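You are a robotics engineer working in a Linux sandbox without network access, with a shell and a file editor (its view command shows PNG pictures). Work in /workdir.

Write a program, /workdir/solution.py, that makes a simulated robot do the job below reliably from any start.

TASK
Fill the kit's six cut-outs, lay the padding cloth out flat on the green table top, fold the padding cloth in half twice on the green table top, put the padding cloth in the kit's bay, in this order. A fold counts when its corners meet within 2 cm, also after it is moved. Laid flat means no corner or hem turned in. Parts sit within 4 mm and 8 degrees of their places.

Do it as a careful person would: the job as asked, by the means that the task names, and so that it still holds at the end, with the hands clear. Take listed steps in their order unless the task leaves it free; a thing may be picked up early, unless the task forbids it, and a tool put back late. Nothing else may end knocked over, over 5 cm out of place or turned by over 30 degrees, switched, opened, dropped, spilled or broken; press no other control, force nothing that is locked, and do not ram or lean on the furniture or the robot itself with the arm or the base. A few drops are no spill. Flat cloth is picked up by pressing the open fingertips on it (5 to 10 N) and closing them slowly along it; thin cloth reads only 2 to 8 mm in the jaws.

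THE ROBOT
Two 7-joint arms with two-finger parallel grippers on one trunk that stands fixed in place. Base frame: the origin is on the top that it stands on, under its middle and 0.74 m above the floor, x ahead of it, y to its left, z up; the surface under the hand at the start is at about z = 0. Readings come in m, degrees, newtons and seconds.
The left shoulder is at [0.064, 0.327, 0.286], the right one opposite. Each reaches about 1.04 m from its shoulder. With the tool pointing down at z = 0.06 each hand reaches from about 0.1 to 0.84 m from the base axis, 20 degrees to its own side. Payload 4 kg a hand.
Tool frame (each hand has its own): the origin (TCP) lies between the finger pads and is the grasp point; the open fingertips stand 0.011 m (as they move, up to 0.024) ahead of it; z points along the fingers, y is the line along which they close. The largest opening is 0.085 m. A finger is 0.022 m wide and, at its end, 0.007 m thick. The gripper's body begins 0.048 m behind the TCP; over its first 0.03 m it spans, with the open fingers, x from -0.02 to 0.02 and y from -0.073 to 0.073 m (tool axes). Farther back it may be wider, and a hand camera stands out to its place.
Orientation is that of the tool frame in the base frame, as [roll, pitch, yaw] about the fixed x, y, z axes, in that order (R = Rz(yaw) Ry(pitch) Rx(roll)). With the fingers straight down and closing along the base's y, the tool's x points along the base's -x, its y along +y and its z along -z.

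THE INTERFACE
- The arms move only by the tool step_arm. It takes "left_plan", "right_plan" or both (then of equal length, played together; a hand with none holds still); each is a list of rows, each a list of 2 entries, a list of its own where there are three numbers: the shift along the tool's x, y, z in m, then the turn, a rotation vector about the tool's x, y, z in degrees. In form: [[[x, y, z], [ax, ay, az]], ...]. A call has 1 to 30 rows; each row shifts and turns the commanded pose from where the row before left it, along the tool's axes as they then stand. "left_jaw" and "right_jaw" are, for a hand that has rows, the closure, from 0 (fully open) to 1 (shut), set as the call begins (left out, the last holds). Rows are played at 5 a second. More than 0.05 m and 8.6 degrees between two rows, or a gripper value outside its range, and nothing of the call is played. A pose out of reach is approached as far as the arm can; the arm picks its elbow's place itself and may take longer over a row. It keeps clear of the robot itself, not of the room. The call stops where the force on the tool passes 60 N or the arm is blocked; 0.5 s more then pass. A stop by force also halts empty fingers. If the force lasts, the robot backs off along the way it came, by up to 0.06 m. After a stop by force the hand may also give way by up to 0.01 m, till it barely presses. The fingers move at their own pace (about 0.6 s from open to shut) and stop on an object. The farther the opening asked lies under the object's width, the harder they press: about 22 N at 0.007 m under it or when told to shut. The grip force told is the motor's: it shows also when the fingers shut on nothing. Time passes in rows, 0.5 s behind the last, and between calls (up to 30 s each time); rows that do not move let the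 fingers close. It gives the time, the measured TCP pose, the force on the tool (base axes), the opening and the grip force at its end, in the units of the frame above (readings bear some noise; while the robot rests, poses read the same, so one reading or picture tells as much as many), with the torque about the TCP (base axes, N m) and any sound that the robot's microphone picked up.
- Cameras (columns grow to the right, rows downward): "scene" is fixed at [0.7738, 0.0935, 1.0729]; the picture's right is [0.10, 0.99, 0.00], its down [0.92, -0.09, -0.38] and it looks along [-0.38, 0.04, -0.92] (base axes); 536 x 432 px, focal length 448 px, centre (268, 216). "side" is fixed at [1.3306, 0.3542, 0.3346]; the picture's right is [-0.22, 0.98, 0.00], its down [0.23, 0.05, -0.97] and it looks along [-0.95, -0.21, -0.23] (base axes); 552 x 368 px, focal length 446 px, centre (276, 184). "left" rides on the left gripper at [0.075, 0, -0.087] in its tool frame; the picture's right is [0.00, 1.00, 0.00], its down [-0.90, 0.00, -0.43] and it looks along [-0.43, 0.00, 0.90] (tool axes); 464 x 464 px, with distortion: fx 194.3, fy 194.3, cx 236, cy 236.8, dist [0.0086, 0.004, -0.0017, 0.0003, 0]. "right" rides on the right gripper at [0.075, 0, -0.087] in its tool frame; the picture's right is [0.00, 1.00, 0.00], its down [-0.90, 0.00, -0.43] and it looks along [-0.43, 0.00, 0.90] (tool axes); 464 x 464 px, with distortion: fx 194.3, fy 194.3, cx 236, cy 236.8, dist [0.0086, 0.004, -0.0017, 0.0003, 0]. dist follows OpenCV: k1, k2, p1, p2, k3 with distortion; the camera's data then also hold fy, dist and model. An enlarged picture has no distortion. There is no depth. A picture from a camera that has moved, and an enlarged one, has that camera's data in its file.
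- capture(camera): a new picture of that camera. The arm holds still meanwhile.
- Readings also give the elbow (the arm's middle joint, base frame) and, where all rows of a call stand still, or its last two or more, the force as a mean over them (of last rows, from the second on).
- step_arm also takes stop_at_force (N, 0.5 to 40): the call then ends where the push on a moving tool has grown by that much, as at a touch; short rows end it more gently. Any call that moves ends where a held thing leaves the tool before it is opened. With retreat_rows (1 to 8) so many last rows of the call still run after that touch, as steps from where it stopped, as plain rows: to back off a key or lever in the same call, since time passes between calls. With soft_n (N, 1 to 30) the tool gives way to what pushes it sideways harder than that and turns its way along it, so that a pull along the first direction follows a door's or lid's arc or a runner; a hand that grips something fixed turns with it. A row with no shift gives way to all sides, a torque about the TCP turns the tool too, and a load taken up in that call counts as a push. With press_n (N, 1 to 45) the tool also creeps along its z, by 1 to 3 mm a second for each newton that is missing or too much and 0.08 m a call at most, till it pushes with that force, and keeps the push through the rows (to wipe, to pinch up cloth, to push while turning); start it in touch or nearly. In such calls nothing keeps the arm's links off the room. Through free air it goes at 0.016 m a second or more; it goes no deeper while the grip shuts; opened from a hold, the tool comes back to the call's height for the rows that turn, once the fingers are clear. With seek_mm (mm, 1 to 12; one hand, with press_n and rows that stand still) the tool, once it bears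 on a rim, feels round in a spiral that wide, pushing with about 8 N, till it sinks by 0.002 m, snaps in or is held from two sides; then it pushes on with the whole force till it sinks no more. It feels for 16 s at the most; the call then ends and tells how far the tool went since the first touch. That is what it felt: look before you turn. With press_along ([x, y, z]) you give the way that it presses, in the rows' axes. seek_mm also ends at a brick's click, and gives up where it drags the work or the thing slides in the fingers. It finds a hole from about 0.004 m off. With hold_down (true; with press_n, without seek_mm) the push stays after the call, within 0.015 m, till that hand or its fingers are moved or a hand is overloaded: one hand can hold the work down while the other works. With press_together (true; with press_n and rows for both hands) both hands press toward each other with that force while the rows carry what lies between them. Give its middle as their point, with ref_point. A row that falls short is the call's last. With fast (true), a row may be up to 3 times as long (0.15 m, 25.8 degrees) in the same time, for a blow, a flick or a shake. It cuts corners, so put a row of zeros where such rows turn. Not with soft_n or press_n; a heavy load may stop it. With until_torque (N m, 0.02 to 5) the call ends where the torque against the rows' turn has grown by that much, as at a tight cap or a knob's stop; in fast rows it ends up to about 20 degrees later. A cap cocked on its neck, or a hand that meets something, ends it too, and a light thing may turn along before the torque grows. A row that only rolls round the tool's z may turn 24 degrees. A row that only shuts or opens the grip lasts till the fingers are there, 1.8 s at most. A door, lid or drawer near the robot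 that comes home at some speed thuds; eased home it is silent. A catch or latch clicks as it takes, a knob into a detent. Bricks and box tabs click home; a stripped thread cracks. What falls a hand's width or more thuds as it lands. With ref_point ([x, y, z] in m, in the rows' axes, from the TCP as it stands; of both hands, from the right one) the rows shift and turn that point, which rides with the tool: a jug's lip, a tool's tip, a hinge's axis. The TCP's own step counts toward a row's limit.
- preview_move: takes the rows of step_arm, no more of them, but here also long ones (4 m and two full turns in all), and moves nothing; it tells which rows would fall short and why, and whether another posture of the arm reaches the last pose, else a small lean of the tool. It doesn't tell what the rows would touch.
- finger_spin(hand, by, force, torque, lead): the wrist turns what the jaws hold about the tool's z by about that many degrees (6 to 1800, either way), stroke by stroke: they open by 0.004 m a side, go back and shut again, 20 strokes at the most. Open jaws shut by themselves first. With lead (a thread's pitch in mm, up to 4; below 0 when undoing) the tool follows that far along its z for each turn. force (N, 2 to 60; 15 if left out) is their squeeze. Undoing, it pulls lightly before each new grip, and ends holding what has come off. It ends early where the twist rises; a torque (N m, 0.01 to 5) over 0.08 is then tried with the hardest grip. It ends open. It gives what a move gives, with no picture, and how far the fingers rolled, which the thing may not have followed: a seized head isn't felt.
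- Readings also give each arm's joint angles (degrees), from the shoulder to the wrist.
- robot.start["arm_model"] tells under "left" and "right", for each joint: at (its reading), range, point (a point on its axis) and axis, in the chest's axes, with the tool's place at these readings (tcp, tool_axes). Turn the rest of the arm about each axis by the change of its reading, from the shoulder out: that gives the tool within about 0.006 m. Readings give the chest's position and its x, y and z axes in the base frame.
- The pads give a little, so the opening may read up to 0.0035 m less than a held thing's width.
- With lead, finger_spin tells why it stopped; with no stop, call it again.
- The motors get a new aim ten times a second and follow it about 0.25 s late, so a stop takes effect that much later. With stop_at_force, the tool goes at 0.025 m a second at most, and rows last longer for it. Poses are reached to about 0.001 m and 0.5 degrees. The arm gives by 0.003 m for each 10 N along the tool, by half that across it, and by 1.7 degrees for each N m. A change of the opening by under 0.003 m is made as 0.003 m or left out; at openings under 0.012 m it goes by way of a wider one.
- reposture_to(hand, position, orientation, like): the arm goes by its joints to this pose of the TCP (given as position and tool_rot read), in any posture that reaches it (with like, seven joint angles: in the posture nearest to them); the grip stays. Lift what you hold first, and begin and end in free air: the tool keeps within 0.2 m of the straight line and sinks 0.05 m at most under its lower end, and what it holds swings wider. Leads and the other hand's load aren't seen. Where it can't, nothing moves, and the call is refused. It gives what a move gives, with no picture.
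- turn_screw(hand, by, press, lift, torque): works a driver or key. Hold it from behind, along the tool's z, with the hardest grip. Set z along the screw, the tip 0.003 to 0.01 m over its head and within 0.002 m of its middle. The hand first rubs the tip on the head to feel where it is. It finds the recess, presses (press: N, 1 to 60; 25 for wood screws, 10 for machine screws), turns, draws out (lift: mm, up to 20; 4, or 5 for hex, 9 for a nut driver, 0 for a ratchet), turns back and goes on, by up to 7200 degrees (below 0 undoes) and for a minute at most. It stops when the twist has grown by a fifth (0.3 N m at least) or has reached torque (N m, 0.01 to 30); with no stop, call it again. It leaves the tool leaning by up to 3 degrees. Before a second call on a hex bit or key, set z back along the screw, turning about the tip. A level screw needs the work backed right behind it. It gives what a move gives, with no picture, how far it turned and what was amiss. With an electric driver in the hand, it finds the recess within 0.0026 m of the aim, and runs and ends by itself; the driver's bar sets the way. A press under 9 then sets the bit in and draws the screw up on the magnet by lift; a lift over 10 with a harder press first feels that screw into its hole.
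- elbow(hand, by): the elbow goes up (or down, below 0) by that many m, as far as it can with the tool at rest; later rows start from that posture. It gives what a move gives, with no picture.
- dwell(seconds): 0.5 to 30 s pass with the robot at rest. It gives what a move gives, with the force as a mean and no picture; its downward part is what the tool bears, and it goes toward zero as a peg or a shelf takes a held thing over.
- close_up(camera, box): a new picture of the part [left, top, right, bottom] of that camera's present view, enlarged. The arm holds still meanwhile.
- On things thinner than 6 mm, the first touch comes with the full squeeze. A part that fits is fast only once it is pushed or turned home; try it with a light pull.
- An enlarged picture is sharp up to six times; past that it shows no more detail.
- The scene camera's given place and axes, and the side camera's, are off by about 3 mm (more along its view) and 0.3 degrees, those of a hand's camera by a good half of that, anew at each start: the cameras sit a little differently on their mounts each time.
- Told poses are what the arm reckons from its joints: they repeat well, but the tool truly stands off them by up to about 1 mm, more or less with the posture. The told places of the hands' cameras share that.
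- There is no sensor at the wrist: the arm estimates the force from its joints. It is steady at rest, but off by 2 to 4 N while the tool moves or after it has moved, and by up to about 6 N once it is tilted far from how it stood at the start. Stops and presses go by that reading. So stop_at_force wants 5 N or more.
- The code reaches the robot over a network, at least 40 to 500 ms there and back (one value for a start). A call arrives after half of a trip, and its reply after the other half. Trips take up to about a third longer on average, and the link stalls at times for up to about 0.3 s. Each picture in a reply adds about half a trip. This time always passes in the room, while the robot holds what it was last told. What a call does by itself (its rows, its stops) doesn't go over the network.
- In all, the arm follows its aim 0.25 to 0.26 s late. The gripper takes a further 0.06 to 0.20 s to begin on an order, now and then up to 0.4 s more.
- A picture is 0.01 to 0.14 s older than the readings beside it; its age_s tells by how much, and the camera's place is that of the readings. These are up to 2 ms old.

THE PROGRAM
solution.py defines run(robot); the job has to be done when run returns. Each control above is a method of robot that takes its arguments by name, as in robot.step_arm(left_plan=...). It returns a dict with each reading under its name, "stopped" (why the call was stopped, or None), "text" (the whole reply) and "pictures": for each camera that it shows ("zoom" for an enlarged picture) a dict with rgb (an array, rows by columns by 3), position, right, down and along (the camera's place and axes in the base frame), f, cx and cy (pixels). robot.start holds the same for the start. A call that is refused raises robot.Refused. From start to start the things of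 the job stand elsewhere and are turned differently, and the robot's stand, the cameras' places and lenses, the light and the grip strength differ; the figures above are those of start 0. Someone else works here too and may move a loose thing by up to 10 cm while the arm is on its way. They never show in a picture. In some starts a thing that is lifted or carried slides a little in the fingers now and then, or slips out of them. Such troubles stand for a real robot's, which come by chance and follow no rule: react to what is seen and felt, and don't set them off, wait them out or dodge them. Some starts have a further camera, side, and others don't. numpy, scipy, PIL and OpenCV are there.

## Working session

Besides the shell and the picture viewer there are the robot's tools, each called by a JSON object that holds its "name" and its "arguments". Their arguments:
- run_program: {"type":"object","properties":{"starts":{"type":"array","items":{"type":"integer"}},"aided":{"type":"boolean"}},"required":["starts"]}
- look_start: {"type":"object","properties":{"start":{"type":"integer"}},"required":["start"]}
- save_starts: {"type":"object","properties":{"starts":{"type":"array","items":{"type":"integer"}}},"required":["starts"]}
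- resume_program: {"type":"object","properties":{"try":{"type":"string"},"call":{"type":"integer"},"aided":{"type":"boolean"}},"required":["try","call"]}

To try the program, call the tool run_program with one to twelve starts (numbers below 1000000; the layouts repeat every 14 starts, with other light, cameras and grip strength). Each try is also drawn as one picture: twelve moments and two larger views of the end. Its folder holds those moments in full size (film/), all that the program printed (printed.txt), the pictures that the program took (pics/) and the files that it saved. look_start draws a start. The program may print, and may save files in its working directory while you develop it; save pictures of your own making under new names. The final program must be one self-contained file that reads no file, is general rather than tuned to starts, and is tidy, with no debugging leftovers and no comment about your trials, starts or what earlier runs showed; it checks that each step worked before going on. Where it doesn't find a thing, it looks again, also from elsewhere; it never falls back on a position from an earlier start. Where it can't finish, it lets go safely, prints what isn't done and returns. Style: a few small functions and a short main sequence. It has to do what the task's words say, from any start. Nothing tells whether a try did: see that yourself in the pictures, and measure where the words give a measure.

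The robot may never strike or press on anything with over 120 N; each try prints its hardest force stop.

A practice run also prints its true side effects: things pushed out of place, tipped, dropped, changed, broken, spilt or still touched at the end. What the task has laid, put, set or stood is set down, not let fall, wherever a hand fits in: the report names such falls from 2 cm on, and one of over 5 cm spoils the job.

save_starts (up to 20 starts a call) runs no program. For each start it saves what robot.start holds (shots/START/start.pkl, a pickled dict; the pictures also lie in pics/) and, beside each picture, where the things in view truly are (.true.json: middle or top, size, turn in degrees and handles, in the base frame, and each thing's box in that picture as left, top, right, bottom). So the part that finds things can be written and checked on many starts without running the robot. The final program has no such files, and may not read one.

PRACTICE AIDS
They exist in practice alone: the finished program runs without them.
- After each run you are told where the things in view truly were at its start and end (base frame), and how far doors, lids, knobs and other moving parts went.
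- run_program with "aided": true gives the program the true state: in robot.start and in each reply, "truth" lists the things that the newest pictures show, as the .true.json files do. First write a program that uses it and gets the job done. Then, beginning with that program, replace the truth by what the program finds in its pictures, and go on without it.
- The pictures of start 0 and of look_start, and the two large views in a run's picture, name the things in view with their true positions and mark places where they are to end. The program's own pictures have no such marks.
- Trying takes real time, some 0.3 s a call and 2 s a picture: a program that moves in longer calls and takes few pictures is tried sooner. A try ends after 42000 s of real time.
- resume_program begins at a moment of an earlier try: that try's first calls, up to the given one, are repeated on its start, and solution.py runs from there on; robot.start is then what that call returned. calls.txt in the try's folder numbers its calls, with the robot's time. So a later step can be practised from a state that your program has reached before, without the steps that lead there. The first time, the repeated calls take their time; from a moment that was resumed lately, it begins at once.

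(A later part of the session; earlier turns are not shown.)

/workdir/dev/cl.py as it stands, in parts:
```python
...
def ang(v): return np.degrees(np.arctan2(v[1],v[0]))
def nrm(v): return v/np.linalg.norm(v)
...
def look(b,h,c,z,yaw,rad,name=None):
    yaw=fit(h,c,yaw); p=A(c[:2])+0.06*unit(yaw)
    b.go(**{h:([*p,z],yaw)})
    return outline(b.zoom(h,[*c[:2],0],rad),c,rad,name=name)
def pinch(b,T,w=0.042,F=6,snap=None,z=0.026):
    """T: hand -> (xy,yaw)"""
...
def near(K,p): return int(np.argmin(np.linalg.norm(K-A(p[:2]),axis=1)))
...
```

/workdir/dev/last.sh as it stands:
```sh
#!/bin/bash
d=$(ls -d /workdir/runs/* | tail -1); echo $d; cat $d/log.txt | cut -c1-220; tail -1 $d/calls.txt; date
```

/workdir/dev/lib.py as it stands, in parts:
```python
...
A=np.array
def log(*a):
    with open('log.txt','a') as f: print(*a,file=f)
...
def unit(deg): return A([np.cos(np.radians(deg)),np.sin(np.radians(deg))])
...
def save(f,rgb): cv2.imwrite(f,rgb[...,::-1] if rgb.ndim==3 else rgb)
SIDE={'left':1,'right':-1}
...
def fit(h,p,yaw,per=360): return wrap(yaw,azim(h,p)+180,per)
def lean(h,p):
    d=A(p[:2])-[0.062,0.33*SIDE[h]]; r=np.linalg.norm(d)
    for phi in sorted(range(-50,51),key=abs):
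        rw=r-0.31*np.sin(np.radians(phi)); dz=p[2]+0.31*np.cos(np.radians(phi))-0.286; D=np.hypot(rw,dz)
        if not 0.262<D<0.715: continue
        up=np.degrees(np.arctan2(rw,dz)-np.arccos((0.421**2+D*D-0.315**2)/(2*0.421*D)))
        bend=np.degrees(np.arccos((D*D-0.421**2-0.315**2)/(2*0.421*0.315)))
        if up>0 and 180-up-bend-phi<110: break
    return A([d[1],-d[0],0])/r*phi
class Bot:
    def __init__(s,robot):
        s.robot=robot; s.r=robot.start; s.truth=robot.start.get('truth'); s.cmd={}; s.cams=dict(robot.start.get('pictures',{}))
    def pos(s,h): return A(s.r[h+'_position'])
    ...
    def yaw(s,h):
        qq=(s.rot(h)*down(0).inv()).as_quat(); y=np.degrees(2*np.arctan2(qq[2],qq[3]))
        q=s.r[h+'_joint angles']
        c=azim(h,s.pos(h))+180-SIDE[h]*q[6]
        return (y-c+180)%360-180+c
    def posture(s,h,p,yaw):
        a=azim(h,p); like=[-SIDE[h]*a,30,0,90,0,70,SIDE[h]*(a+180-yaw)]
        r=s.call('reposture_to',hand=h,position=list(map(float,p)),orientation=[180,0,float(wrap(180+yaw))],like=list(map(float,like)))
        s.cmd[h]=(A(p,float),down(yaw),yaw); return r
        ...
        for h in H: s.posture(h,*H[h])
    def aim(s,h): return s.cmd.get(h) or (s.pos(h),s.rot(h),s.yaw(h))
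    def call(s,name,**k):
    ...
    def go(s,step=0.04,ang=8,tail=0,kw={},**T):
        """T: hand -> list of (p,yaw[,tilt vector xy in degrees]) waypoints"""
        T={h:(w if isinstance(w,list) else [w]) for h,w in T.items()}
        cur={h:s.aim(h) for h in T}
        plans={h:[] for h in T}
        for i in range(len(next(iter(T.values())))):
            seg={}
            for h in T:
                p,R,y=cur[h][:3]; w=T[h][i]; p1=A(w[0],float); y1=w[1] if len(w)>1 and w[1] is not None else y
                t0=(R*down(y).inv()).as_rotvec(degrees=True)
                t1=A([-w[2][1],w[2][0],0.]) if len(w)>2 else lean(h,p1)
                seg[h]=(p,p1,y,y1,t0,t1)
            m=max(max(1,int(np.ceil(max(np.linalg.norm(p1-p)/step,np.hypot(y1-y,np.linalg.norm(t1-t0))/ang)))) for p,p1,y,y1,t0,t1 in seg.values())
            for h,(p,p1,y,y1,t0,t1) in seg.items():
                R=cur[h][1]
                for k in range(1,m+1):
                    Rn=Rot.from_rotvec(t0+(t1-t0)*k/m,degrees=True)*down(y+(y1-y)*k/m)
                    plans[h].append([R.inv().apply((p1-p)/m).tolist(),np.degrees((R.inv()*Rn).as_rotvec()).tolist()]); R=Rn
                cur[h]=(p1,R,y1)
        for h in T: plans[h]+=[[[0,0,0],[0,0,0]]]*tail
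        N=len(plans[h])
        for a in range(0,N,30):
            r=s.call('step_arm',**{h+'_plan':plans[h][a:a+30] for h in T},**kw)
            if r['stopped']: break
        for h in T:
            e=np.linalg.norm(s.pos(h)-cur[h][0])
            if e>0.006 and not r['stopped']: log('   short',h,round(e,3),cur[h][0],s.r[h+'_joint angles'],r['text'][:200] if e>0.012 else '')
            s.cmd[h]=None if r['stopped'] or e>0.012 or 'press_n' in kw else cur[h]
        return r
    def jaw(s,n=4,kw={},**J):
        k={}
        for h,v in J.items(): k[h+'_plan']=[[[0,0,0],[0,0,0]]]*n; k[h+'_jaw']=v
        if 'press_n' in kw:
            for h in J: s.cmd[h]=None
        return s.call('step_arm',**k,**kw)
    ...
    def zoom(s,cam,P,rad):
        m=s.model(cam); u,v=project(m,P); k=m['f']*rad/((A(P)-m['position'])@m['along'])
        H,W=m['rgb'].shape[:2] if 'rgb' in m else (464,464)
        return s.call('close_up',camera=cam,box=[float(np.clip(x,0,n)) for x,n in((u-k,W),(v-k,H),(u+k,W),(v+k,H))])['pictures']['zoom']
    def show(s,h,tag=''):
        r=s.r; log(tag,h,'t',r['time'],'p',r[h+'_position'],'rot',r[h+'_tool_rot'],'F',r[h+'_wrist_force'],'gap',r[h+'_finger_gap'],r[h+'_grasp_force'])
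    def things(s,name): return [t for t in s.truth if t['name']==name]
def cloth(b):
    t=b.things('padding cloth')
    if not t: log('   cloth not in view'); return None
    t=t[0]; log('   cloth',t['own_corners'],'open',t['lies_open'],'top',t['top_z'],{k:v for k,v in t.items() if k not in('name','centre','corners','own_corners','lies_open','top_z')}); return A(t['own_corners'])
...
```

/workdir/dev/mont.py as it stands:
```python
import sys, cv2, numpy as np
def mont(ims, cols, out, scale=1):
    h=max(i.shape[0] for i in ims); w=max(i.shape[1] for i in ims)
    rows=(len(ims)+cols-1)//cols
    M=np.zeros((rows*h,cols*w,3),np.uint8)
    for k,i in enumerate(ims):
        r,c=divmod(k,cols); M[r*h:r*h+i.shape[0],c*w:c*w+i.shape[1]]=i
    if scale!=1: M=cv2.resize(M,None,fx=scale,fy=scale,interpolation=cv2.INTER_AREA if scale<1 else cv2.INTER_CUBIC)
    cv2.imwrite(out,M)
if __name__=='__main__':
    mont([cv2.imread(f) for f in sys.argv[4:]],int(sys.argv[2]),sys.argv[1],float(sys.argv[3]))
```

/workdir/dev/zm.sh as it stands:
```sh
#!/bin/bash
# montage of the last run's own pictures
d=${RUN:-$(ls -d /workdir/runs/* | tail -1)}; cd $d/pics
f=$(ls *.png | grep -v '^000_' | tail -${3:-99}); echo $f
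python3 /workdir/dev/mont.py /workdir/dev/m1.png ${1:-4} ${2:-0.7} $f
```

{"name": "resume_program", "arguments": {"try": "022_start0", "call": 168, "aided": true}}

```text
start 0: the program ran to its end; ended at 397 s after 9 calls; force stops 0; side effects: lk cloth is still touched; picture: runs/025_start0/film.png
truly, at the start (base frame, m): lashing coil middle [0.396, -0.081, 0.013], turned -134.0 degrees; small cam buckle middle [0.424, 0.202, 0.01], turned -72.0 degrees; edge guard middle [0.487, 0.149, 0.018], turned -156.0 degrees; lashing coil middle [0.497, -0.009, 0.013], turned 40.0 degrees; small cam buckle middle [0.368, 0.095, 0.01], turned 47.0 degrees; edge guard middle [0.283, 0.094, 0.018], turned -145.0 degrees; padding cloth middle [0.198, -0.143, 0.019], its own corners [[0.172, -0.244, 0.007], [0.242, -0.173, 0.002], [0.282, -0.114, 0.001], [0.143, -0.093, 0.002]], 21% lying open; green table top top [0.276, 0.163, 0.0], turned 45.0 degrees; kit's bay top [0.54, 0.365, 0.004], turned 45.0 degrees; leaflet middle [0.362, 0.521, 0.133], turned 42.0 degrees; kit tray middle [0.594, 0.311, 0.012], turned 45.0 degrees
truly, at the end (base frame, m): lashing coil middle [0.598, 0.214, 0.029], turned -129.0 degrees; small cam buckle middle [0.649, 0.265, 0.026], turned 45.0 degrees; edge guard middle [0.697, 0.313, 0.034], turned 45.0 degrees; lashing coil middle [0.646, 0.165, 0.029], turned 40.0 degrees; small cam buckle middle [0.699, 0.216, 0.03], turned 45.0 degrees; edge guard middle [0.745, 0.266, 0.034], turned 45.0 degrees; padding cloth middle [0.435, 0.021, 0.245], its own corners [[0.47, 0.173, 0.103], [0.424, -0.131, 0.111], [0.391, -0.118, 0.37], [0.422, 0.15, 0.381]], 16% lying open; green table top top [0.276, 0.163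, 0.0], turned 45.0 degrees; kit's bay top [0.54, 0.365, 0.004], turned 45.0 degrees
```

```bash
cd /workdir && bash dev/last.sh; bash dev/zm.sh 4 1 3
```

```text
/workdir/runs/025_start0
0.122 0.12
0.126 1.06
0.13 0.72
0.134 2.5599999999999996
   cloth [[0.457, 0.175, 0.105], [0.422, -0.128, 0.112], [0.391, -0.12, 0.37], [0.423, 0.152, 0.382]] open 0.16 top 0.383 {}
   cloth [[0.502, 0.173, 0.109], [0.485, -0.132, 0.113], [0.391, -0.118, 0.369], [0.423, 0.151, 0.381]] open 0.25 top 0.383 {}
   cloth [[0.47, 0.173, 0.103], [0.424, -0.131, 0.111], [0.391, -0.118, 0.37], [0.422, 0.15, 0.381]] open 0.16 top 0.383 {}
61.6028790473938 396.7
177 397.1 s close_up
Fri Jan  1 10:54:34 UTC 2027
227_zoom.png 230_zoom.png 232_zoom.png
```

View /workdir/dev/m1.png

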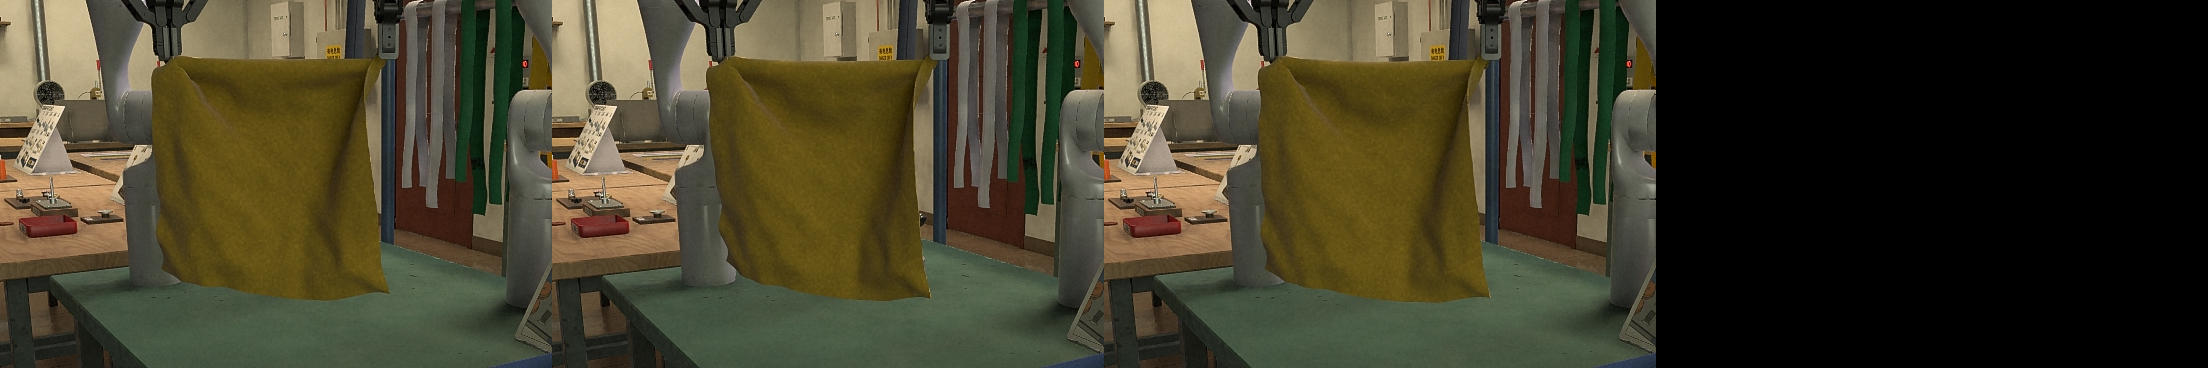

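```bash
cd /workdir && cat > solution.py <<'EOF'
import sys; sys.path.insert(0,'/workdir/dev')
from cl import *
def run(robot):
    b=Bot(robot); t=time.time(); T={h:b.yaw(h) for h in SIDE}
    def uv(u,v): return u*unit(45)+v*unit(135)
    def both(W,a=135,w=0.131,**k): b.go(**{h:[([*(A(c)+SIDE[h]*w*unit(a)),z],T[h]+a-90) for c,z in W] for h in T},**k)
    both([(uv(0.42,-0.22),0.36)],a=112,step=0.02)
    both([(uv(0.48,-0.2),0.325)],step=0.015,tail=8); cloth(b)
    both([(uv(0.48-d,-0.2),z) for d,z in((0.08,0.28),(0.18,0.22),(0.27,0.15),(0.32,0.08),(0.34,0.03))],step=0.025); cloth(b)
    b.zoom('scene',[0.34,0.05,0.0],0.25)
    b.jaw(left=0.45,right=0.45,n=1)
    both([(uv(0.14,-0.2),0.12)])
    b.go(left=([0.42,0.35,0.45],None),right=([0.4,-0.35,0.4],None)); cloth(b)
    b.zoom('scene',[0.34,0.05,0.0],0.25)
    log(time.time()-t,b.r['time'])
EOF
```

```text
(no output)
```

{"name": "resume_program", "arguments": {"try": "025_start0", "call": 177, "aided": true}}

```text
start 0: the program ran to its end; ended at 422 s after 9 calls; force stops 0; side effects: none; picture: runs/026_start0/film.png
truly, at the start (base frame, m): lashing coil middle [0.396, -0.081, 0.013], turned -134.0 degrees; small cam buckle middle [0.424, 0.202, 0.01], turned -72.0 degrees; edge guard middle [0.487, 0.149, 0.018], turned -156.0 degrees; lashing coil middle [0.497, -0.009, 0.013], turned 40.0 degrees; small cam buckle middle [0.368, 0.095, 0.01], turned 47.0 degrees; edge guard middle [0.283, 0.094, 0.018], turned -145.0 degrees; padding cloth middle [0.198, -0.143, 0.019], its own corners [[0.172, -0.244, 0.007], [0.242, -0.173, 0.002], [0.282, -0.114, 0.001], [0.143, -0.093, 0.002]], 21% lying open; green table top top [0.276, 0.163, 0.0], turned 45.0 degrees; kit's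 bay top [0.54, 0.365, 0.004], turned 45.0 degrees; leaflet middle [0.362, 0.521, 0.133], turned 42.0 degrees; kit tray middle [0.594, 0.311, 0.012], turned 45.0 degrees
truly, at the end (base frame, m): lashing coil middle [0.598, 0.214, 0.029], turned -129.0 degrees; small cam buckle middle [0.649, 0.265, 0.026], turned 45.0 degrees; edge guard middle [0.697, 0.313, 0.034], turned 45.0 degrees; lashing coil middle [0.646, 0.165, 0.029], turned 40.0 degrees; small cam buckle middle [0.699, 0.216, 0.03], turned 45.0 degrees; edge guard middle [0.745, 0.266, 0.034], turned 45.0 degrees; padding cloth middle [0.326, 0.042, 0.003], its own corners [[0.309, 0.261, 0.004], [0.519, 0.042, 0.001], [0.336, -0.176, 0.001], [0.13, 0.033, 0.023]], 92% lying open; green table top top [0.276, 0.163, 0.0], turned 45.0 degrees; kit's bay top [0.54, 0.365, 0.004], turned 45.0 degrees; leaflet middle [0.362, 0.521, 0.133], turned 42.0 degrees
```

```bash
cd /workdir && bash dev/last.sh; bash dev/zm.sh 2 1 2
```

```text
/workdir/runs/026_start0
   cloth [[0.411, 0.33, 0.037], [0.592, 0.085, 0.049], [0.566, 0.077, 0.301], [0.399, 0.284, 0.316]] open 0.16 top 0.318 {}
   cloth [[0.308, 0.26, 0.003], [0.519, 0.042, 0.001], [0.328, -0.168, 0.008], [0.16, 0.043, 0.022]] open 0.85 top 0.024 {}
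   cloth [[0.309, 0.261, 0.004], [0.519, 0.042, 0.001], [0.336, -0.176, 0.001], [0.13, 0.033, 0.023]] open 0.92 top 0.023 {}
80.58734202384949 420.8
186 421.2 s close_up
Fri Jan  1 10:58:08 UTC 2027
239_zoom.png 243_zoom.png
```

View /workdir/dev/m1.png

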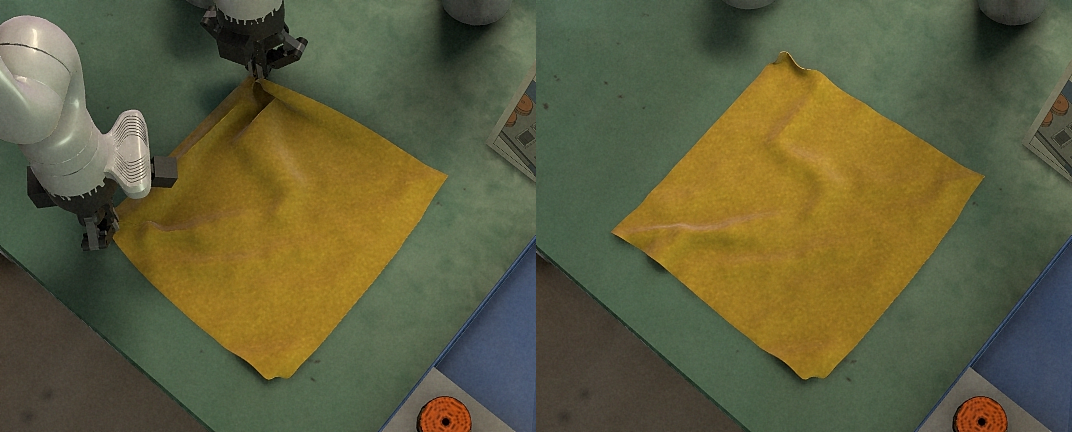

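```bash
cd /workdir && cat >> dev/cl.py <<'EOF'
def uv(u,v): return u*unit(45)+v*unit(135)
def touv(C): return np.round(np.c_[C[:,:2]@unit(45),C[:,:2]@unit(135),C[:,2]],3).tolist()
def cl(b,tag=''):
    t=b.things('padding cloth')
    if not t: log('   cloth not in view'); return None
    t=t[0]; C=A(t['own_corners']); log('  ',tag,'uv',touv(C),t['lies_open'],t['top_z']); return C
def away(b): b.go(left=([0.42,0.4,0.45],None),right=([0.35,-0.4,0.4],None))
EOF
cat > solution.py <<'EOF'
import sys; sys.path.insert(0,'/workdir/dev')
from cl import *
def run(robot):
    b=Bot(robot); t=time.time(); C=cl(b)[:,:2]
    C[1]+=[0.012,0]
    d=nrm(C[3]+C[2]-C[0]-C[1]); e=A([-d[1],d[0]]); e*=np.sign(e@(C[0]-C[1]))
    T={}; G={}
    for h,i,k in(('left',0,3),('right',1,2)):
        u=nrm(d-SIDE[h]*e); p=C[i]+0.032*u; T[h]=(p,fit(h,p,ang(u),180))
        G[h]=C[k]+0.032*nrm(-d-SIDE[h]*e)
    log(T,G)
    b.go(**{h:([*T[h][0],0.15],T[h][1]) for h in T})
    pinch(b,T)
    m=(T['left'][0]+T['right'][0])/2; g=(G['left']+G['right'])/2; w=0.127
    def both(W,**k): b.go(**{h:[([*(m+(g-m)*f+SIDE[h]*w*e),z],None) for f,z in W] for h in T},**k)
    both([(0.1,0.07),(0.3,0.115),(0.5,0.13)],step=0.02); cl(b)
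    b.zoom('side',[0.33,0.04,0.05],0.2)
    both([(0.7,0.11),(0.9,0.07),(1,0.04)],step=0.02); cl(b)
    log(touv(A([b.pos(h) for h in T])))
    b.zoom('side',[0.26,0.0,0.03],0.18); b.zoom('scene',[0.26,0.0,0.0],0.2)
    b.jaw(left=0.5,right=0.5,n=1); cl(b)
    both([(1,0.12)])
    away(b); cl(b)
    b.zoom('scene',[0.26,0.0,0.0],0.2)
    log(time.time()-t,b.r['time'])
EOF
```

```text
(no output)
```

{"name": "resume_program", "arguments": {"try": "026_start0", "call": 186, "aided": true}}

```text
start 0: the program ran to its end; ended at 453 s after 18 calls; force stops 0; side effects: none; picture: runs/027_start0/film.png
truly, at the start (base frame, m): lashing coil middle [0.396, -0.081, 0.013], turned -134.0 degrees; small cam buckle middle [0.424, 0.202, 0.01], turned -72.0 degrees; edge guard middle [0.487, 0.149, 0.018], turned -156.0 degrees; lashing coil middle [0.497, -0.009, 0.013], turned 40.0 degrees; small cam buckle middle [0.368, 0.095, 0.01], turned 47.0 degrees; edge guard middle [0.283, 0.094, 0.018], turned -145.0 degrees; padding cloth middle [0.198, -0.143, 0.019], its own corners [[0.172, -0.244, 0.007], [0.242, -0.173, 0.002], [0.282, -0.114, 0.001], [0.143, -0.093, 0.002]], 21% lying open; green table top top [0.276, 0.163, 0.0], turned 45.0 degrees; kit's bay top [0.54, 0.365, 0.004], turned 45.0 degrees; leaflet middle [0.362, 0.521, 0.133], turned 42.0 degrees; kit tray middle [0.594, 0.311, 0.012], turned 45.0 degrees
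truly, at the end (base frame, m): lashing coil middle [0.598, 0.214, 0.029], turned -129.0 degrees; small cam buckle middle [0.649, 0.265, 0.026], turned 45.0 degrees; edge guard middle [0.697, 0.313, 0.034], turned 45.0 degrees; lashing coil middle [0.646, 0.165, 0.029], turned 40.0 degrees; small cam buckle middle [0.699, 0.216, 0.03], turned 45.0 degrees; edge guard middle [0.745, 0.266, 0.034], turned 45.0 degrees; padding cloth middle [0.288, 0.031, 0.007], its own corners [[0.167, 0.153, 0.001], [0.433, 0.102, 0.001], [0.345, -0.175, 0.001], [0.132, 0.035, 0.025]], 66% lying open; green table top top [0.276, 0.163, 0.0], turned 45.0 degrees; kit's bay top [0.54, 0.365, 0.004], turned 45.0 degrees; leaflet middle [0.362, 0.521, 0.133], turned 42.0 degrees
```

```bash
cd /workdir && bash dev/last.sh; bash dev/zm.sh 3 1 5
```

```text
/workdir/runs/027_start0
    uv [[0.403, -0.034, 0.004], [0.397, -0.337, 0.001], [0.113, -0.362, 0.001], [0.115, -0.069, 0.023]] 0.92 0.023
{'left': (array([0.31179899, 0.22912265]), np.float64(95.01797963863456)), 'right': (array([0.49912265, 0.03920101]), np.float64(185.01797963863456))} {'left': array([0.16187735, 0.03579899]), 'right': array([ 0.33320101
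half left t 436.1 p [0.3126, 0.2275, 0.0254] rot [-179.8, -0.4, -84.7] F [-0.1, -1.6, 6.2] gap 0.0056 1.6
half right t 436.1 p [0.4996, 0.0398, 0.026] rot [-179.8, -0.4, 5.0] F [1.4, 1.3, 5.3] gap 0.0048 0.1
shut left t 438.5 p [0.3124, 0.2276, 0.0255] rot [-180.0, 0.0, -85.3] F [-0.1, 0.0, 2.1] gap 0.0029 21.7
shut right t 438.5 p [0.4994, 0.0401, 0.0257] rot [179.8, 0.2, 5.1] F [1.1, -0.5, 5.2] gap 0.0 17.5
    uv [[0.267, -0.054, 0.117], [0.381, -0.241, 0.001], [0.12, -0.368, 0.001], [0.117, -0.068, 0.024]] 0.65 0.118
   short left 0.131 [0.15022593 0.02744166 0.04      ] [175.5, -45.2, 92.1, 134.7, 56.0, 59.1, -34.6] time: 444.3
left_position: [0.2174, 0.1061, 0.1204]
left_tool_rot: [-179.8, 0.0, -85.2]
left_wrist_force: [0.1, -1.1, 1.0]
left_torque: [0.25, -0.12, 0.12]
left_finger_gap: 0.0029
left_grasp_force: 21
   short right 0.116 [ 0.34485244 -0.13576532  0.04      ] [21.2, 33.0, -23.8, 104.4, 17.8, 46.7, -48.9] time: 444.3
left_position: [0.2174, 0.1061, 0.1204]
left_tool_rot: [-179.8, 0.0, -85.2]
left_wrist_force: [0.1, -1.1, 1.0]
left_torque: [0.25, -0.12, 0.12]
left_finger_gap: 0.0029
left_grasp_force: 21
    uv [[0.25, -0.057, 0.109], [0.375, -0.233, 0.001], [0.12, -0.368, 0.001], [0.118, -0.069, 0.024]] 0.62 0.11
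[[0.229, -0.079, 0.12], [0.237, -0.332, 0.114]]
    uv [[0.226, -0.01, 0.001], [0.378, -0.234, 0.001], [0.12, -0.368, 0.001], [0.118, -0.069, 0.025]] 0.66 0.04
   short left 0.104 [0.15022593 0.02744166 0.12      ] [175.4, -45.3, 92.1, 134.7, 55.9, 59.1, -34.4] time: 448.7
left_position: [0.2172, 0.1064, 0.1202]
left_tool_rot: [180.0, 0.0, -85.1]
left_wrist_force: [0.0, -0.7, 0.4]
left_torque: [0.19, -0.09, 0.07]
left_finger_gap: 0.0428
left_grasp_force: 0.1
   short right 0.06 [ 0.34485244 -0.13576532  0.12      ] [19.2, 29.9, -24.2, 109.9, 17.3, 44.0, -48.1] time: 448.7
left_position: [0.2172, 0.1064, 0.1202]
left_tool_rot: [180.0, 0.0, -85.1]
left_wrist_force: [0.0, -0.7, 0.4]
left_torque: [0.19, -0.09, 0.07]
left_finger_gap: 0.0428
left_grasp_force: 0.1
    uv [[0.226, -0.01, 0.001], [0.378, -0.234, 0.001], [0.12, -0.368, 0.001], [0.118, -0.069, 0.025]] 0.66 0.04
64.78517842292786 452.4
204 452.8 s close_up
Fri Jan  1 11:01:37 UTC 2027
255_zoom.png 258_zoom.png 259_scene.png 260_zoom.png 264_zoom.png
```

View /workdir/dev/m1.png

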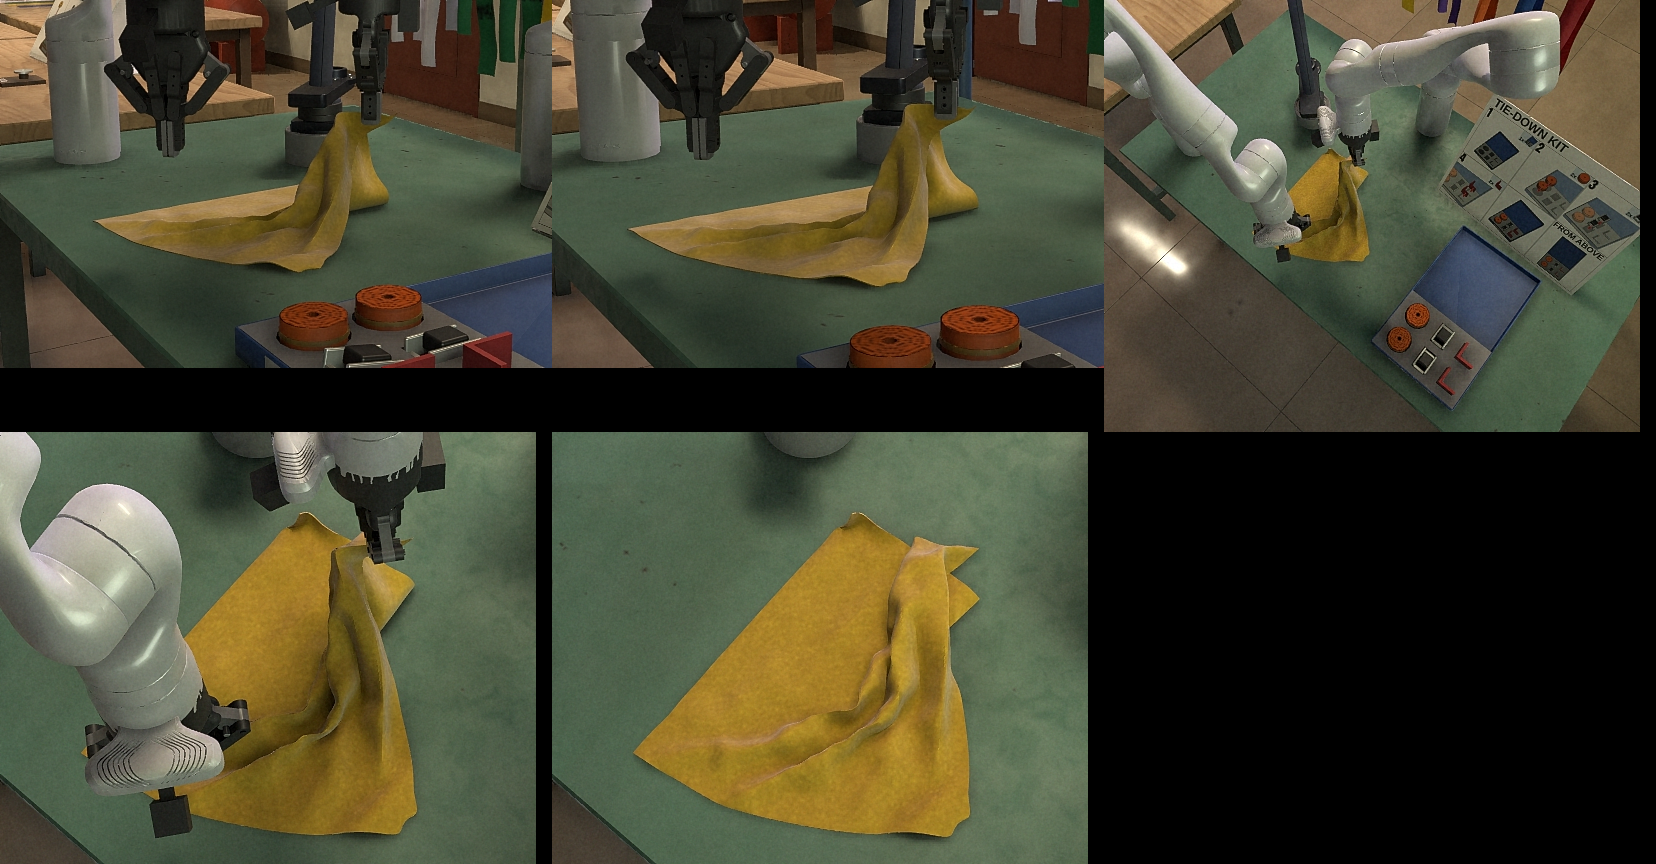

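```bash
cd /workdir && python3 - <<'EOF'
s=open('dev/lib.py').read()
s=s.replace("if up>0 and 180-up-bend-phi<110: break","if up>8 and 180-up-bend-phi<110: break")
s=s.replace("""    def aim(s,h)""","""    def tidy(s):
        for h in SIDE:
            q=s.r[h+'_joint angles']; log('   q',h,q)
            if q[1]<3 or abs(q[2])>60:
                p=[0.52,0.3*SIDE[h],0.36]; s.posture(h,p,180)
    def aim(s,h)""")
s=s.replace("r['text'][:200] if e>0.012 else ''","s.pos(h)")
open('dev/lib.py','w').write(s)
s=open('dev/cl.py').read()
s=s.replace("def away(b): b.go(left=([0.42,0.4,0.45],None),right=([0.35,-0.4,0.4],None))","def away(b): b.go(left=([0.55,0.4,0.36],180),right=([0.5,-0.45,0.33],180))")
open('dev/cl.py','w').write(s)
EOF
cat > solution.py <<'EOF'
import sys; sys.path.insert(0,'/workdir/dev')
from cl import *
def run(robot):
    b=Bot(robot); t=time.time(); C=cl(b)[:,:2]; c=C.mean(0)
    b.tidy()
    def see(h,p,yaw):
        yaw=fit(h,p,yaw,180); b.go(**{h:([*(p+0.03*unit(yaw)),0.13],yaw)}); b.zoom(h,[*p,0],0.06)
    for h,o,i in(('left','right',3),('right','left',1)):
        u=nrm(C[i]-c); y=fit(h,C[i],ang(u)+90,180)
        see(h,C[i],ang(u))
        pin=c-0.05*u; yo=fit(o,pin,ang(u)+90,180)
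        s=c+0.13*u
        b.go(**{h:([*s,0.1],y),o:([*pin,0.1],yo)},kw=dict(left_jaw=0.8,right_jaw=0.8))
        b.go(**{h:([*s,0.027],y),o:([*pin,0.027],yo)},step=0.02)
        b.jaw(**{o:0.8},n=5,kw=dict(press_n=14,hold_down=True)); b.show(o,'pin')
        b.jaw(**{h:0.8},n=4,kw=dict(press_n=4)); b.show(h,'press')
        b.go(**{h:([*(c+0.235*u),b.pos(h)[2]],y)},step=0.012,kw=dict(press_n=4)); b.show(h,'wiped'); b.show(o,'pin')
        b.go(**{k:([*b.pos(k)[:2],0.13],None) for k in SIDE})
        b.go(**{o:([0.5,0.3*SIDE[o],0.3],None)})
        see(h,C[i],ang(u)); cl(b)
        b.go(**{h:([0.5,0.3*SIDE[h],0.3],None)})
    away(b); b.tidy()
    b.zoom('scene',[0.33,0.04,0.0],0.25); cl(b)
    log(time.time()-t,b.r['time'])
EOF
```

```text
(no output)
```

{"name": "resume_program", "arguments": {"try": "026_start0", "call": 186, "aided": true}}

```text
start 0: the program ran to its end; ended at 494 s after 28 calls; force stops 0; side effects: none; picture: runs/028_start0/film.png
truly, at the start (base frame, m): lashing coil middle [0.396, -0.081, 0.013], turned -134.0 degrees; small cam buckle middle [0.424, 0.202, 0.01], turned -72.0 degrees; edge guard middle [0.487, 0.149, 0.018], turned -156.0 degrees; lashing coil middle [0.497, -0.009, 0.013], turned 40.0 degrees; small cam buckle middle [0.368, 0.095, 0.01], turned 47.0 degrees; edge guard middle [0.283, 0.094, 0.018], turned -145.0 degrees; padding cloth middle [0.198, -0.143, 0.019], its own corners [[0.172, -0.244, 0.007], [0.242, -0.173, 0.002], [0.282, -0.114, 0.001], [0.143, -0.093, 0.002]], 21% lying open; green table top top [0.276, 0.163, 0.0], turned 45.0 degrees; kit's bay top [0.54, 0.365, 0.004], turned 45.0 degrees; leaflet middle [0.362, 0.521, 0.133], turned 42.0 degrees; kit tray middle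 [0.594, 0.311, 0.012], turned 45.0 degrees
truly, at the end (base frame, m): lashing coil middle [0.598, 0.214, 0.029], turned -129.0 degrees; small cam buckle middle [0.649, 0.265, 0.026], turned 45.0 degrees; edge guard middle [0.697, 0.313, 0.034], turned 45.0 degrees; lashing coil middle [0.646, 0.165, 0.029], turned 40.0 degrees; small cam buckle middle [0.699, 0.216, 0.03], turned 45.0 degrees; edge guard middle [0.745, 0.266, 0.034], turned 45.0 degrees; padding cloth middle [0.408, 0.065, 0.014], its own corners [[0.375, 0.198, 0.005], [0.574, 0.029, 0.001], [0.373, -0.069, 0.001], [0.252, 0.094, 0.014]], 46% lying open; green table top top [0.276, 0.163, 0.0], turned 45.0 degrees; kit's bay top [0.54, 0.365, 0.004], turned 45.0 degrees; leaflet middle [0.362, 0.521, 0.133], turned 42.0 degrees; kit tray middle [0.594, 0.311, 0.012], turned 45.0 degrees
```

```bash
cd /workdir && bash dev/last.sh; bash dev/zm.sh 6 0.7 6
```

```text
/workdir/runs/028_start0
    uv [[0.403, -0.034, 0.004], [0.397, -0.337, 0.001], [0.113, -0.362, 0.001], [0.115, -0.069, 0.023]] 0.92 0.023
   q left [125.7, -10.1, 120.0, 74.2, 8.9, 100.5, -156.1]
   q right [-42.7, 6.4, -44.4, 84.6, 4.5, 90.7, 91.2]
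pin right t 443.2 p [0.3732, 0.0418, 0.0257] rot [179.9, 0.0, 92.2] F [-0.1, -1.1, 13.6] gap 0.0168 1.0
press left t 444.9 p [0.1935, 0.0352, 0.0256] rot [-179.9, 0.0, -87.9] F [-0.7, 1.0, 3.5] gap 0.0168 0.0
wiped left t 448.1 p [0.092, 0.032, 0.0257] rot [-179.9, 0.0, -87.7] F [2.9, 1.0, 3.5] gap 0.0168 0.3
pin right t 448.1 p [0.3693, 0.0433, 0.0254] rot [-179.7, -0.1, 92.4] F [-4.1, -1.2, 13.0] gap 0.0179 2.3
   short right 0.007 [0.3693 0.0433 0.13  ] [26.1, 41.2, -39.0, 93.4, 30.2, 56.3, 16.7] [0.3722 0.0406 0.1241]
   short right 0.006 [ 0.5 -0.3  0.3] [-26.9, 25.5, -46.9, 84.7, 19.0, 77.7, 71.1] [ 0.501  -0.3012  0.2942]
    uv [[0.382, -0.028, 0.004], [0.39, -0.325, 0.001], [0.095, -0.332, 0.001], [0.096, -0.059, 0.015]] 0.88 0.018
   short right 0.008 [0.48900157 0.04169311 0.13      ] [30.7, 46.0, -18.7, 74.5, 15.4, 62.0, -51.1] [0.4922 0.0389 0.1238]
   short right 0.007 [0.4534932  0.04132985 0.1       ] [21.9, 50.3, -39.6, 82.1, 35.1, 60.1, 21.2] [0.457  0.0395 0.094 ]
pin left t 473.4 p [0.2726, 0.0387, 0.0258] rot [179.8, 0.1, -89.4] F [-1.2, 2.1, 13.5] gap 0.0168 1.1
press right t 475.1 p [0.4576, 0.04, 0.0258] rot [179.5, 0.1, 90.2] F [2.5, 1.8, 3.3] gap 0.0164 0.0
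wiped right t 477.8 p [0.5546, 0.043, 0.0255] rot [-179.4, 0.1, 90.8] F [-5.8, -0.3, 4.6] gap 0.0185 0.1
pin left t 477.8 p [0.2751, 0.0379, 0.0256] rot [-179.8, -0.2, -89.4] F [3.4, 0.9, 14.4] gap 0.0172 1.1
   short left 0.007 [0.2751 0.0379 0.13  ] [40.1, 23.7, -17.9, 117.5, 11.0, 40.3, 24.5] [0.2726 0.0385 0.1235]
   short left 0.007 [0.5 0.3 0.3] [-4.2, 20.0, -11.3, 84.9, 4.0, 76.0, 82.0] [0.5002 0.3004 0.2935]
    uv [[0.405, -0.125, 0.005], [0.426, -0.385, 0.001], [0.215, -0.313, 0.001], [0.245, -0.112, 0.014]] 0.46 0.053
   short left 0.007 [0.55 0.4  0.36] [-3.3, 26.0, 8.6, 64.4, -3.6, 90.5, 11.2] [0.5511 0.3996 0.3532]
   q left [-3.3, 26.0, 8.6, 64.4, -3.6, 90.5, 11.2]
   q right [-26.9, 21.1, -16.8, 77.5, 6.0, 81.9, 10.1]
    uv [[0.405, -0.125, 0.005], [0.426, -0.385, 0.001], [0.215, -0.313, 0.001], [0.245, -0.112, 0.014]] 0.46 0.053
73.74560284614563 492.4
214 493.4 s close_up
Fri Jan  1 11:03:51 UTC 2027
249_zoom.png 259_zoom.png 262_zoom.png 272_zoom.png 275_scene.png 276_zoom.png
```

View /workdir/dev/m1.png

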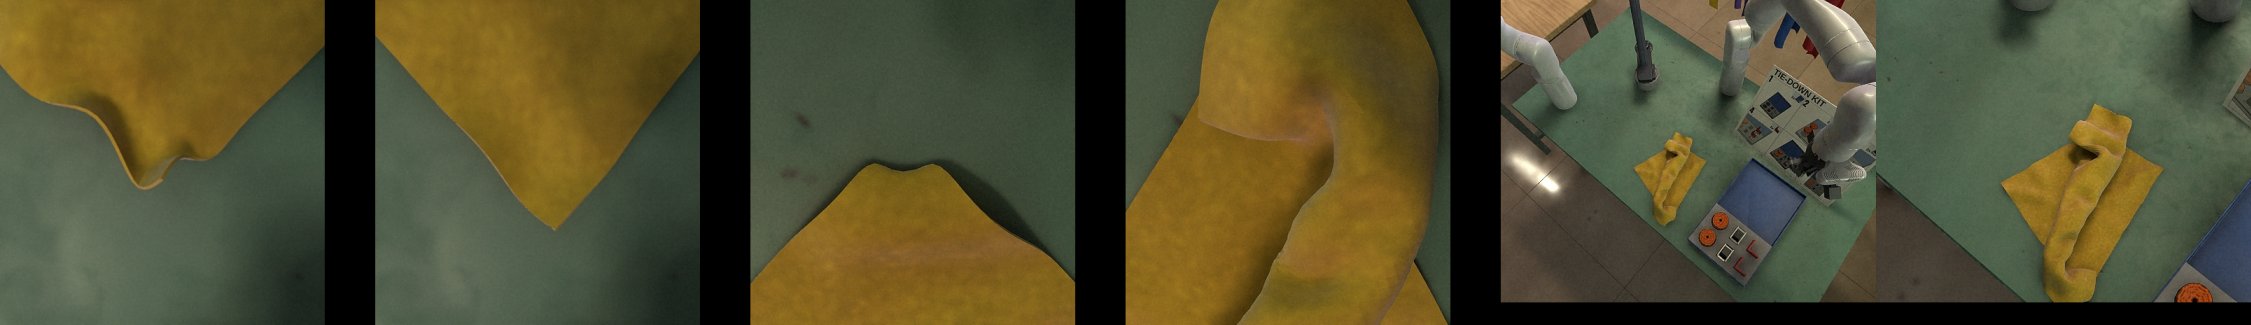

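```bash
cd /workdir && python3 - <<'EOF'
s=open('dev/lib.py').read()
s=s.replace("""            s.cmd[h]=None if r['stopped'] or e>0.012 or 'press_n' in kw else cur[h]
""","""            s.cmd[h]=None if r['stopped'] or e>0.012 or 'press_n' in kw or h in s.loose else cur[h]
            if 'press_n' in kw: s.loose.add(h)
            elif s.pos(h)[2]>0.035: s.loose.discard(h)
""")
s=s.replace("for h in J: s.cmd[h]=None","for h in J: s.cmd[h]=None; s.loose.add(h)")
s=s.replace("s.cmd={};","s.cmd={}; s.loose=set();")
s=s.replace("if e>0.006 and not","if e>0.008 and not")
open('dev/lib.py','w').write(s)
EOF
cat > solution.py <<'EOF'
import sys; sys.path.insert(0,'/workdir/dev')
from cl import *
def run(robot):
    b=Bot(robot); t=time.time(); C=cl(b)[:,:2]; c=C.mean(0); h='right'
    b.go(left=([0.5,0.5,0.35],None))
    for (i,k,f),(D,w) in zip(((1,2,0.25),(0,1,0.3),(2,3,0.3),(1,2,0.7),(0,1,0.72),(2,3,0.7)),((0.016,0.02),(0.022,0.026),(0.03,0.034),(0.03,0.026),(0.037,0.03),(0.026,0.019))):
        p=C[i]+(C[k]-C[i])*f; e=nrm(C[k]-C[i]); y=fit(h,p,ang(e),180)
        K=look(b,h,p,0.12,y,0.05); K=K[np.linalg.norm(K-p,axis=1)<0.04]; q=K[near(K,p)]
        K=K[np.linalg.norm(K-q,axis=1)<0.015]; q=K.mean(0); n=A([-e[1],e[0]]); n*=np.sign(n@(c-p))
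        p=q+n*(D-w/2); log('test',D,w)
        pinch(b,{h:(p,y)},w=w)
        b.go(right=([*p,0.04],y)); b.show(h,'lift')
        save('t%d%d%d.png'%(i,k,f*10),b.zoom(h,[*p,0.015],0.03)['rgb'])
        b.go(right=([*(p+n*w/2),0.028],y)); b.jaw(right=0.5,n=1); b.go(right=([*p,0.08],y)); C=cl(b)[:,:2]
    away(b)
    b.zoom('scene',[0.33,0.04,0.0],0.25); cl(b)
    log(time.time()-t,b.r['time'])
EOF
```

```text
(no output)
```

{"name": "resume_program", "arguments": {"try": "026_start0", "call": 186, "aided": true}}

```text
start 0: the program ran to its end; ended at 541 s after 82 calls; force stops 0; side effects: none; picture: runs/029_start0/film.png
truly, at the start (base frame, m): lashing coil middle [0.396, -0.081, 0.013], turned -134.0 degrees; small cam buckle middle [0.424, 0.202, 0.01], turned -72.0 degrees; edge guard middle [0.487, 0.149, 0.018], turned -156.0 degrees; lashing coil middle [0.497, -0.009, 0.013], turned 40.0 degrees; small cam buckle middle [0.368, 0.095, 0.01], turned 47.0 degrees; edge guard middle [0.283, 0.094, 0.018], turned -145.0 degrees; padding cloth middle [0.198, -0.143, 0.019], its own corners [[0.172, -0.244, 0.007], [0.242, -0.173, 0.002], [0.282, -0.114, 0.001], [0.143, -0.093, 0.002]], 21% lying open; green table top top [0.276, 0.163, 0.0], turned 45.0 degrees; kit's bay top [0.54, 0.365, 0.004], turned 45.0 degrees; leaflet middle [0.362, 0.521, 0.133], turned 42.0 degrees; kit tray middle [0.594, 0.311, 0.012], turned 45.0 degrees
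truly, at the end (base frame, m): lashing coil middle [0.598, 0.214, 0.029], turned -129.0 degrees; small cam buckle middle [0.649, 0.265, 0.026], turned 45.0 degrees; edge guard middle [0.697, 0.313, 0.034], turned 45.0 degrees; lashing coil middle [0.646, 0.165, 0.029], turned 40.0 degrees; small cam buckle middle [0.699, 0.216, 0.03], turned 45.0 degrees; edge guard middle [0.745, 0.266, 0.034], turned 45.0 degrees; padding cloth middle [0.327, 0.024, 0.003], its own corners [[0.327, 0.245, 0.004], [0.514, 0.016, 0.001], [0.321, -0.193, 0.001], [0.132, 0.02, 0.026]], 93% lying open; green table top top [0.276, 0.163, 0.0], turned 45.0 degrees; kit's bay top [0.54, 0.365, 0.004], turned 45.0 degrees; leaflet middle [0.362, 0.521, 0.133], turned 42.0 degrees; kit tray middle [0.594, 0.311, 0.012], turned 45.0 degrees
```

```bash
cd /workdir && bash dev/last.sh | grep -v half | cut -c1-150; d=$(ls -d runs/* | tail -1); cd $d; python3 ../../dev/mont.py ../../dev/m1.png 7 0.6 t122.png t013.png t233.png t127.png t017.png t237.png pics/$(ls pics | grep png | tail -1)
```

```text
/workdir/runs/029_start0
    uv [[0.403, -0.034, 0.004], [0.397, -0.337, 0.001], [0.113, -0.362, 0.001], [0.115, -0.069, 0.023]] 0.92 0.023
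test 0.016 0.02
shut right t 436.7 p [0.4751, -0.0175, 0.0256] rot [-179.9, -0.2, 49.8] F [0.9, 0.8, 5.4] gap 0.0 17.6
lift right t 437.8 p [0.4757, -0.0182, 0.0371] rot [-179.8, 0.5, 49.8] F [1.6, 0.6, -0.2] gap 0.0 17.7
    uv [[0.406, -0.038, 0.004], [0.397, -0.337, 0.001], [0.11, -0.363, 0.001], [0.115, -0.069, 0.023]] 0.94 0.023
test 0.022 0.026
shut right t 455.1 p [0.3739, 0.1949, 0.0257] rot [-179.9, 0.1, 133.4] F [2.4, 1.4, 4.5] gap 0.0 17.7
   stopped: stopped in row 1 (right hand): the held thing left the tool; the commanded pose is now the measured one
lift right t 456.4 p [0.375, 0.194, 0.0362] rot [-179.7, 0.1, 133.4] F [1.7, -0.2, -0.8] gap 0.0 18.0
    uv [[0.41, -0.041, 0.004], [0.397, -0.337, 0.001], [0.11, -0.363, 0.001], [0.115, -0.07, 0.024]] 0.95 0.024
test 0.03 0.034
shut right t 473.7 p [0.2812, -0.1055, 0.0254] rot [-180.0, -0.1, 133.7] F [1.3, -0.2, 5.7] gap 0.0023 21.9
lift right t 474.8 p [0.2806, -0.1065, 0.0381] rot [-179.8, 0.0, 133.7] F [1.0, -0.2, -0.9] gap 0.0023 21.4
    uv [[0.406, -0.047, 0.004], [0.39, -0.341, 0.001], [0.095, -0.355, 0.001], [0.108, -0.076, 0.026]] 0.93 0.026
test 0.03 0.026
shut right t 492.4 p [0.373, -0.1139, 0.0258] rot [179.7, -0.3, 47.6] F [1.5, -0.2, 4.2] gap 0.0008 21.4
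lift right t 493.5 p [0.3711, -0.1153, 0.038] rot [179.8, 0.4, 47.6] F [2.5, 0.1, 0.0] gap 0.0008 21.8
    uv [[0.403, -0.058, 0.004], [0.371, -0.353, 0.001], [0.091, -0.363, 0.001], [0.108, -0.08, 0.026]] 0.92 0.026
test 0.037 0.03
shut right t 510.9 p [0.4569, 0.0768, 0.0256] rot [-180.0, 0.0, 128.8] F [1.8, -0.7, 6.6] gap 0.0 17.5
   stopped: stopped in row 1 (right hand): the held thing left the tool; the commanded pose is now the measured one
lift right t 512.1 p [0.4541, 0.0742, 0.0358] rot [-179.7, 0.1, 128.9] F [2.2, 0.0, 0.7] gap 0.0 17.8
    uv [[0.404, -0.058, 0.004], [0.375, -0.352, 0.001], [0.091, -0.363, 0.001], [0.108, -0.08, 0.026]] 0.93 0.026
test 0.026 0.019
shut right t 528.7 p [0.1998, -0.0365, 0.0257] rot [-179.8, -0.3, 131.5] F [0.2, -0.8, 4.0] gap 0.0 17.9
lift right t 529.8 p [0.1996, -0.0363, 0.0398] rot [179.8, 0.0, 131.5] F [1.2, 0.2, -0.1] gap 0.0 17.7
    uv [[0.404, -0.058, 0.004], [0.375, -0.352, 0.001], [0.091, -0.363, 0.001], [0.107, -0.079, 0.026]] 0.93 0.026
    uv [[0.404, -0.058, 0.004], [0.375, -0.352, 0.001], [0.091, -0.363, 0.001], [0.107, -0.079, 0.026]] 0.93 0.026
239.65569877624512 539.2
268 540.2 s close_up
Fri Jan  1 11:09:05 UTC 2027
```

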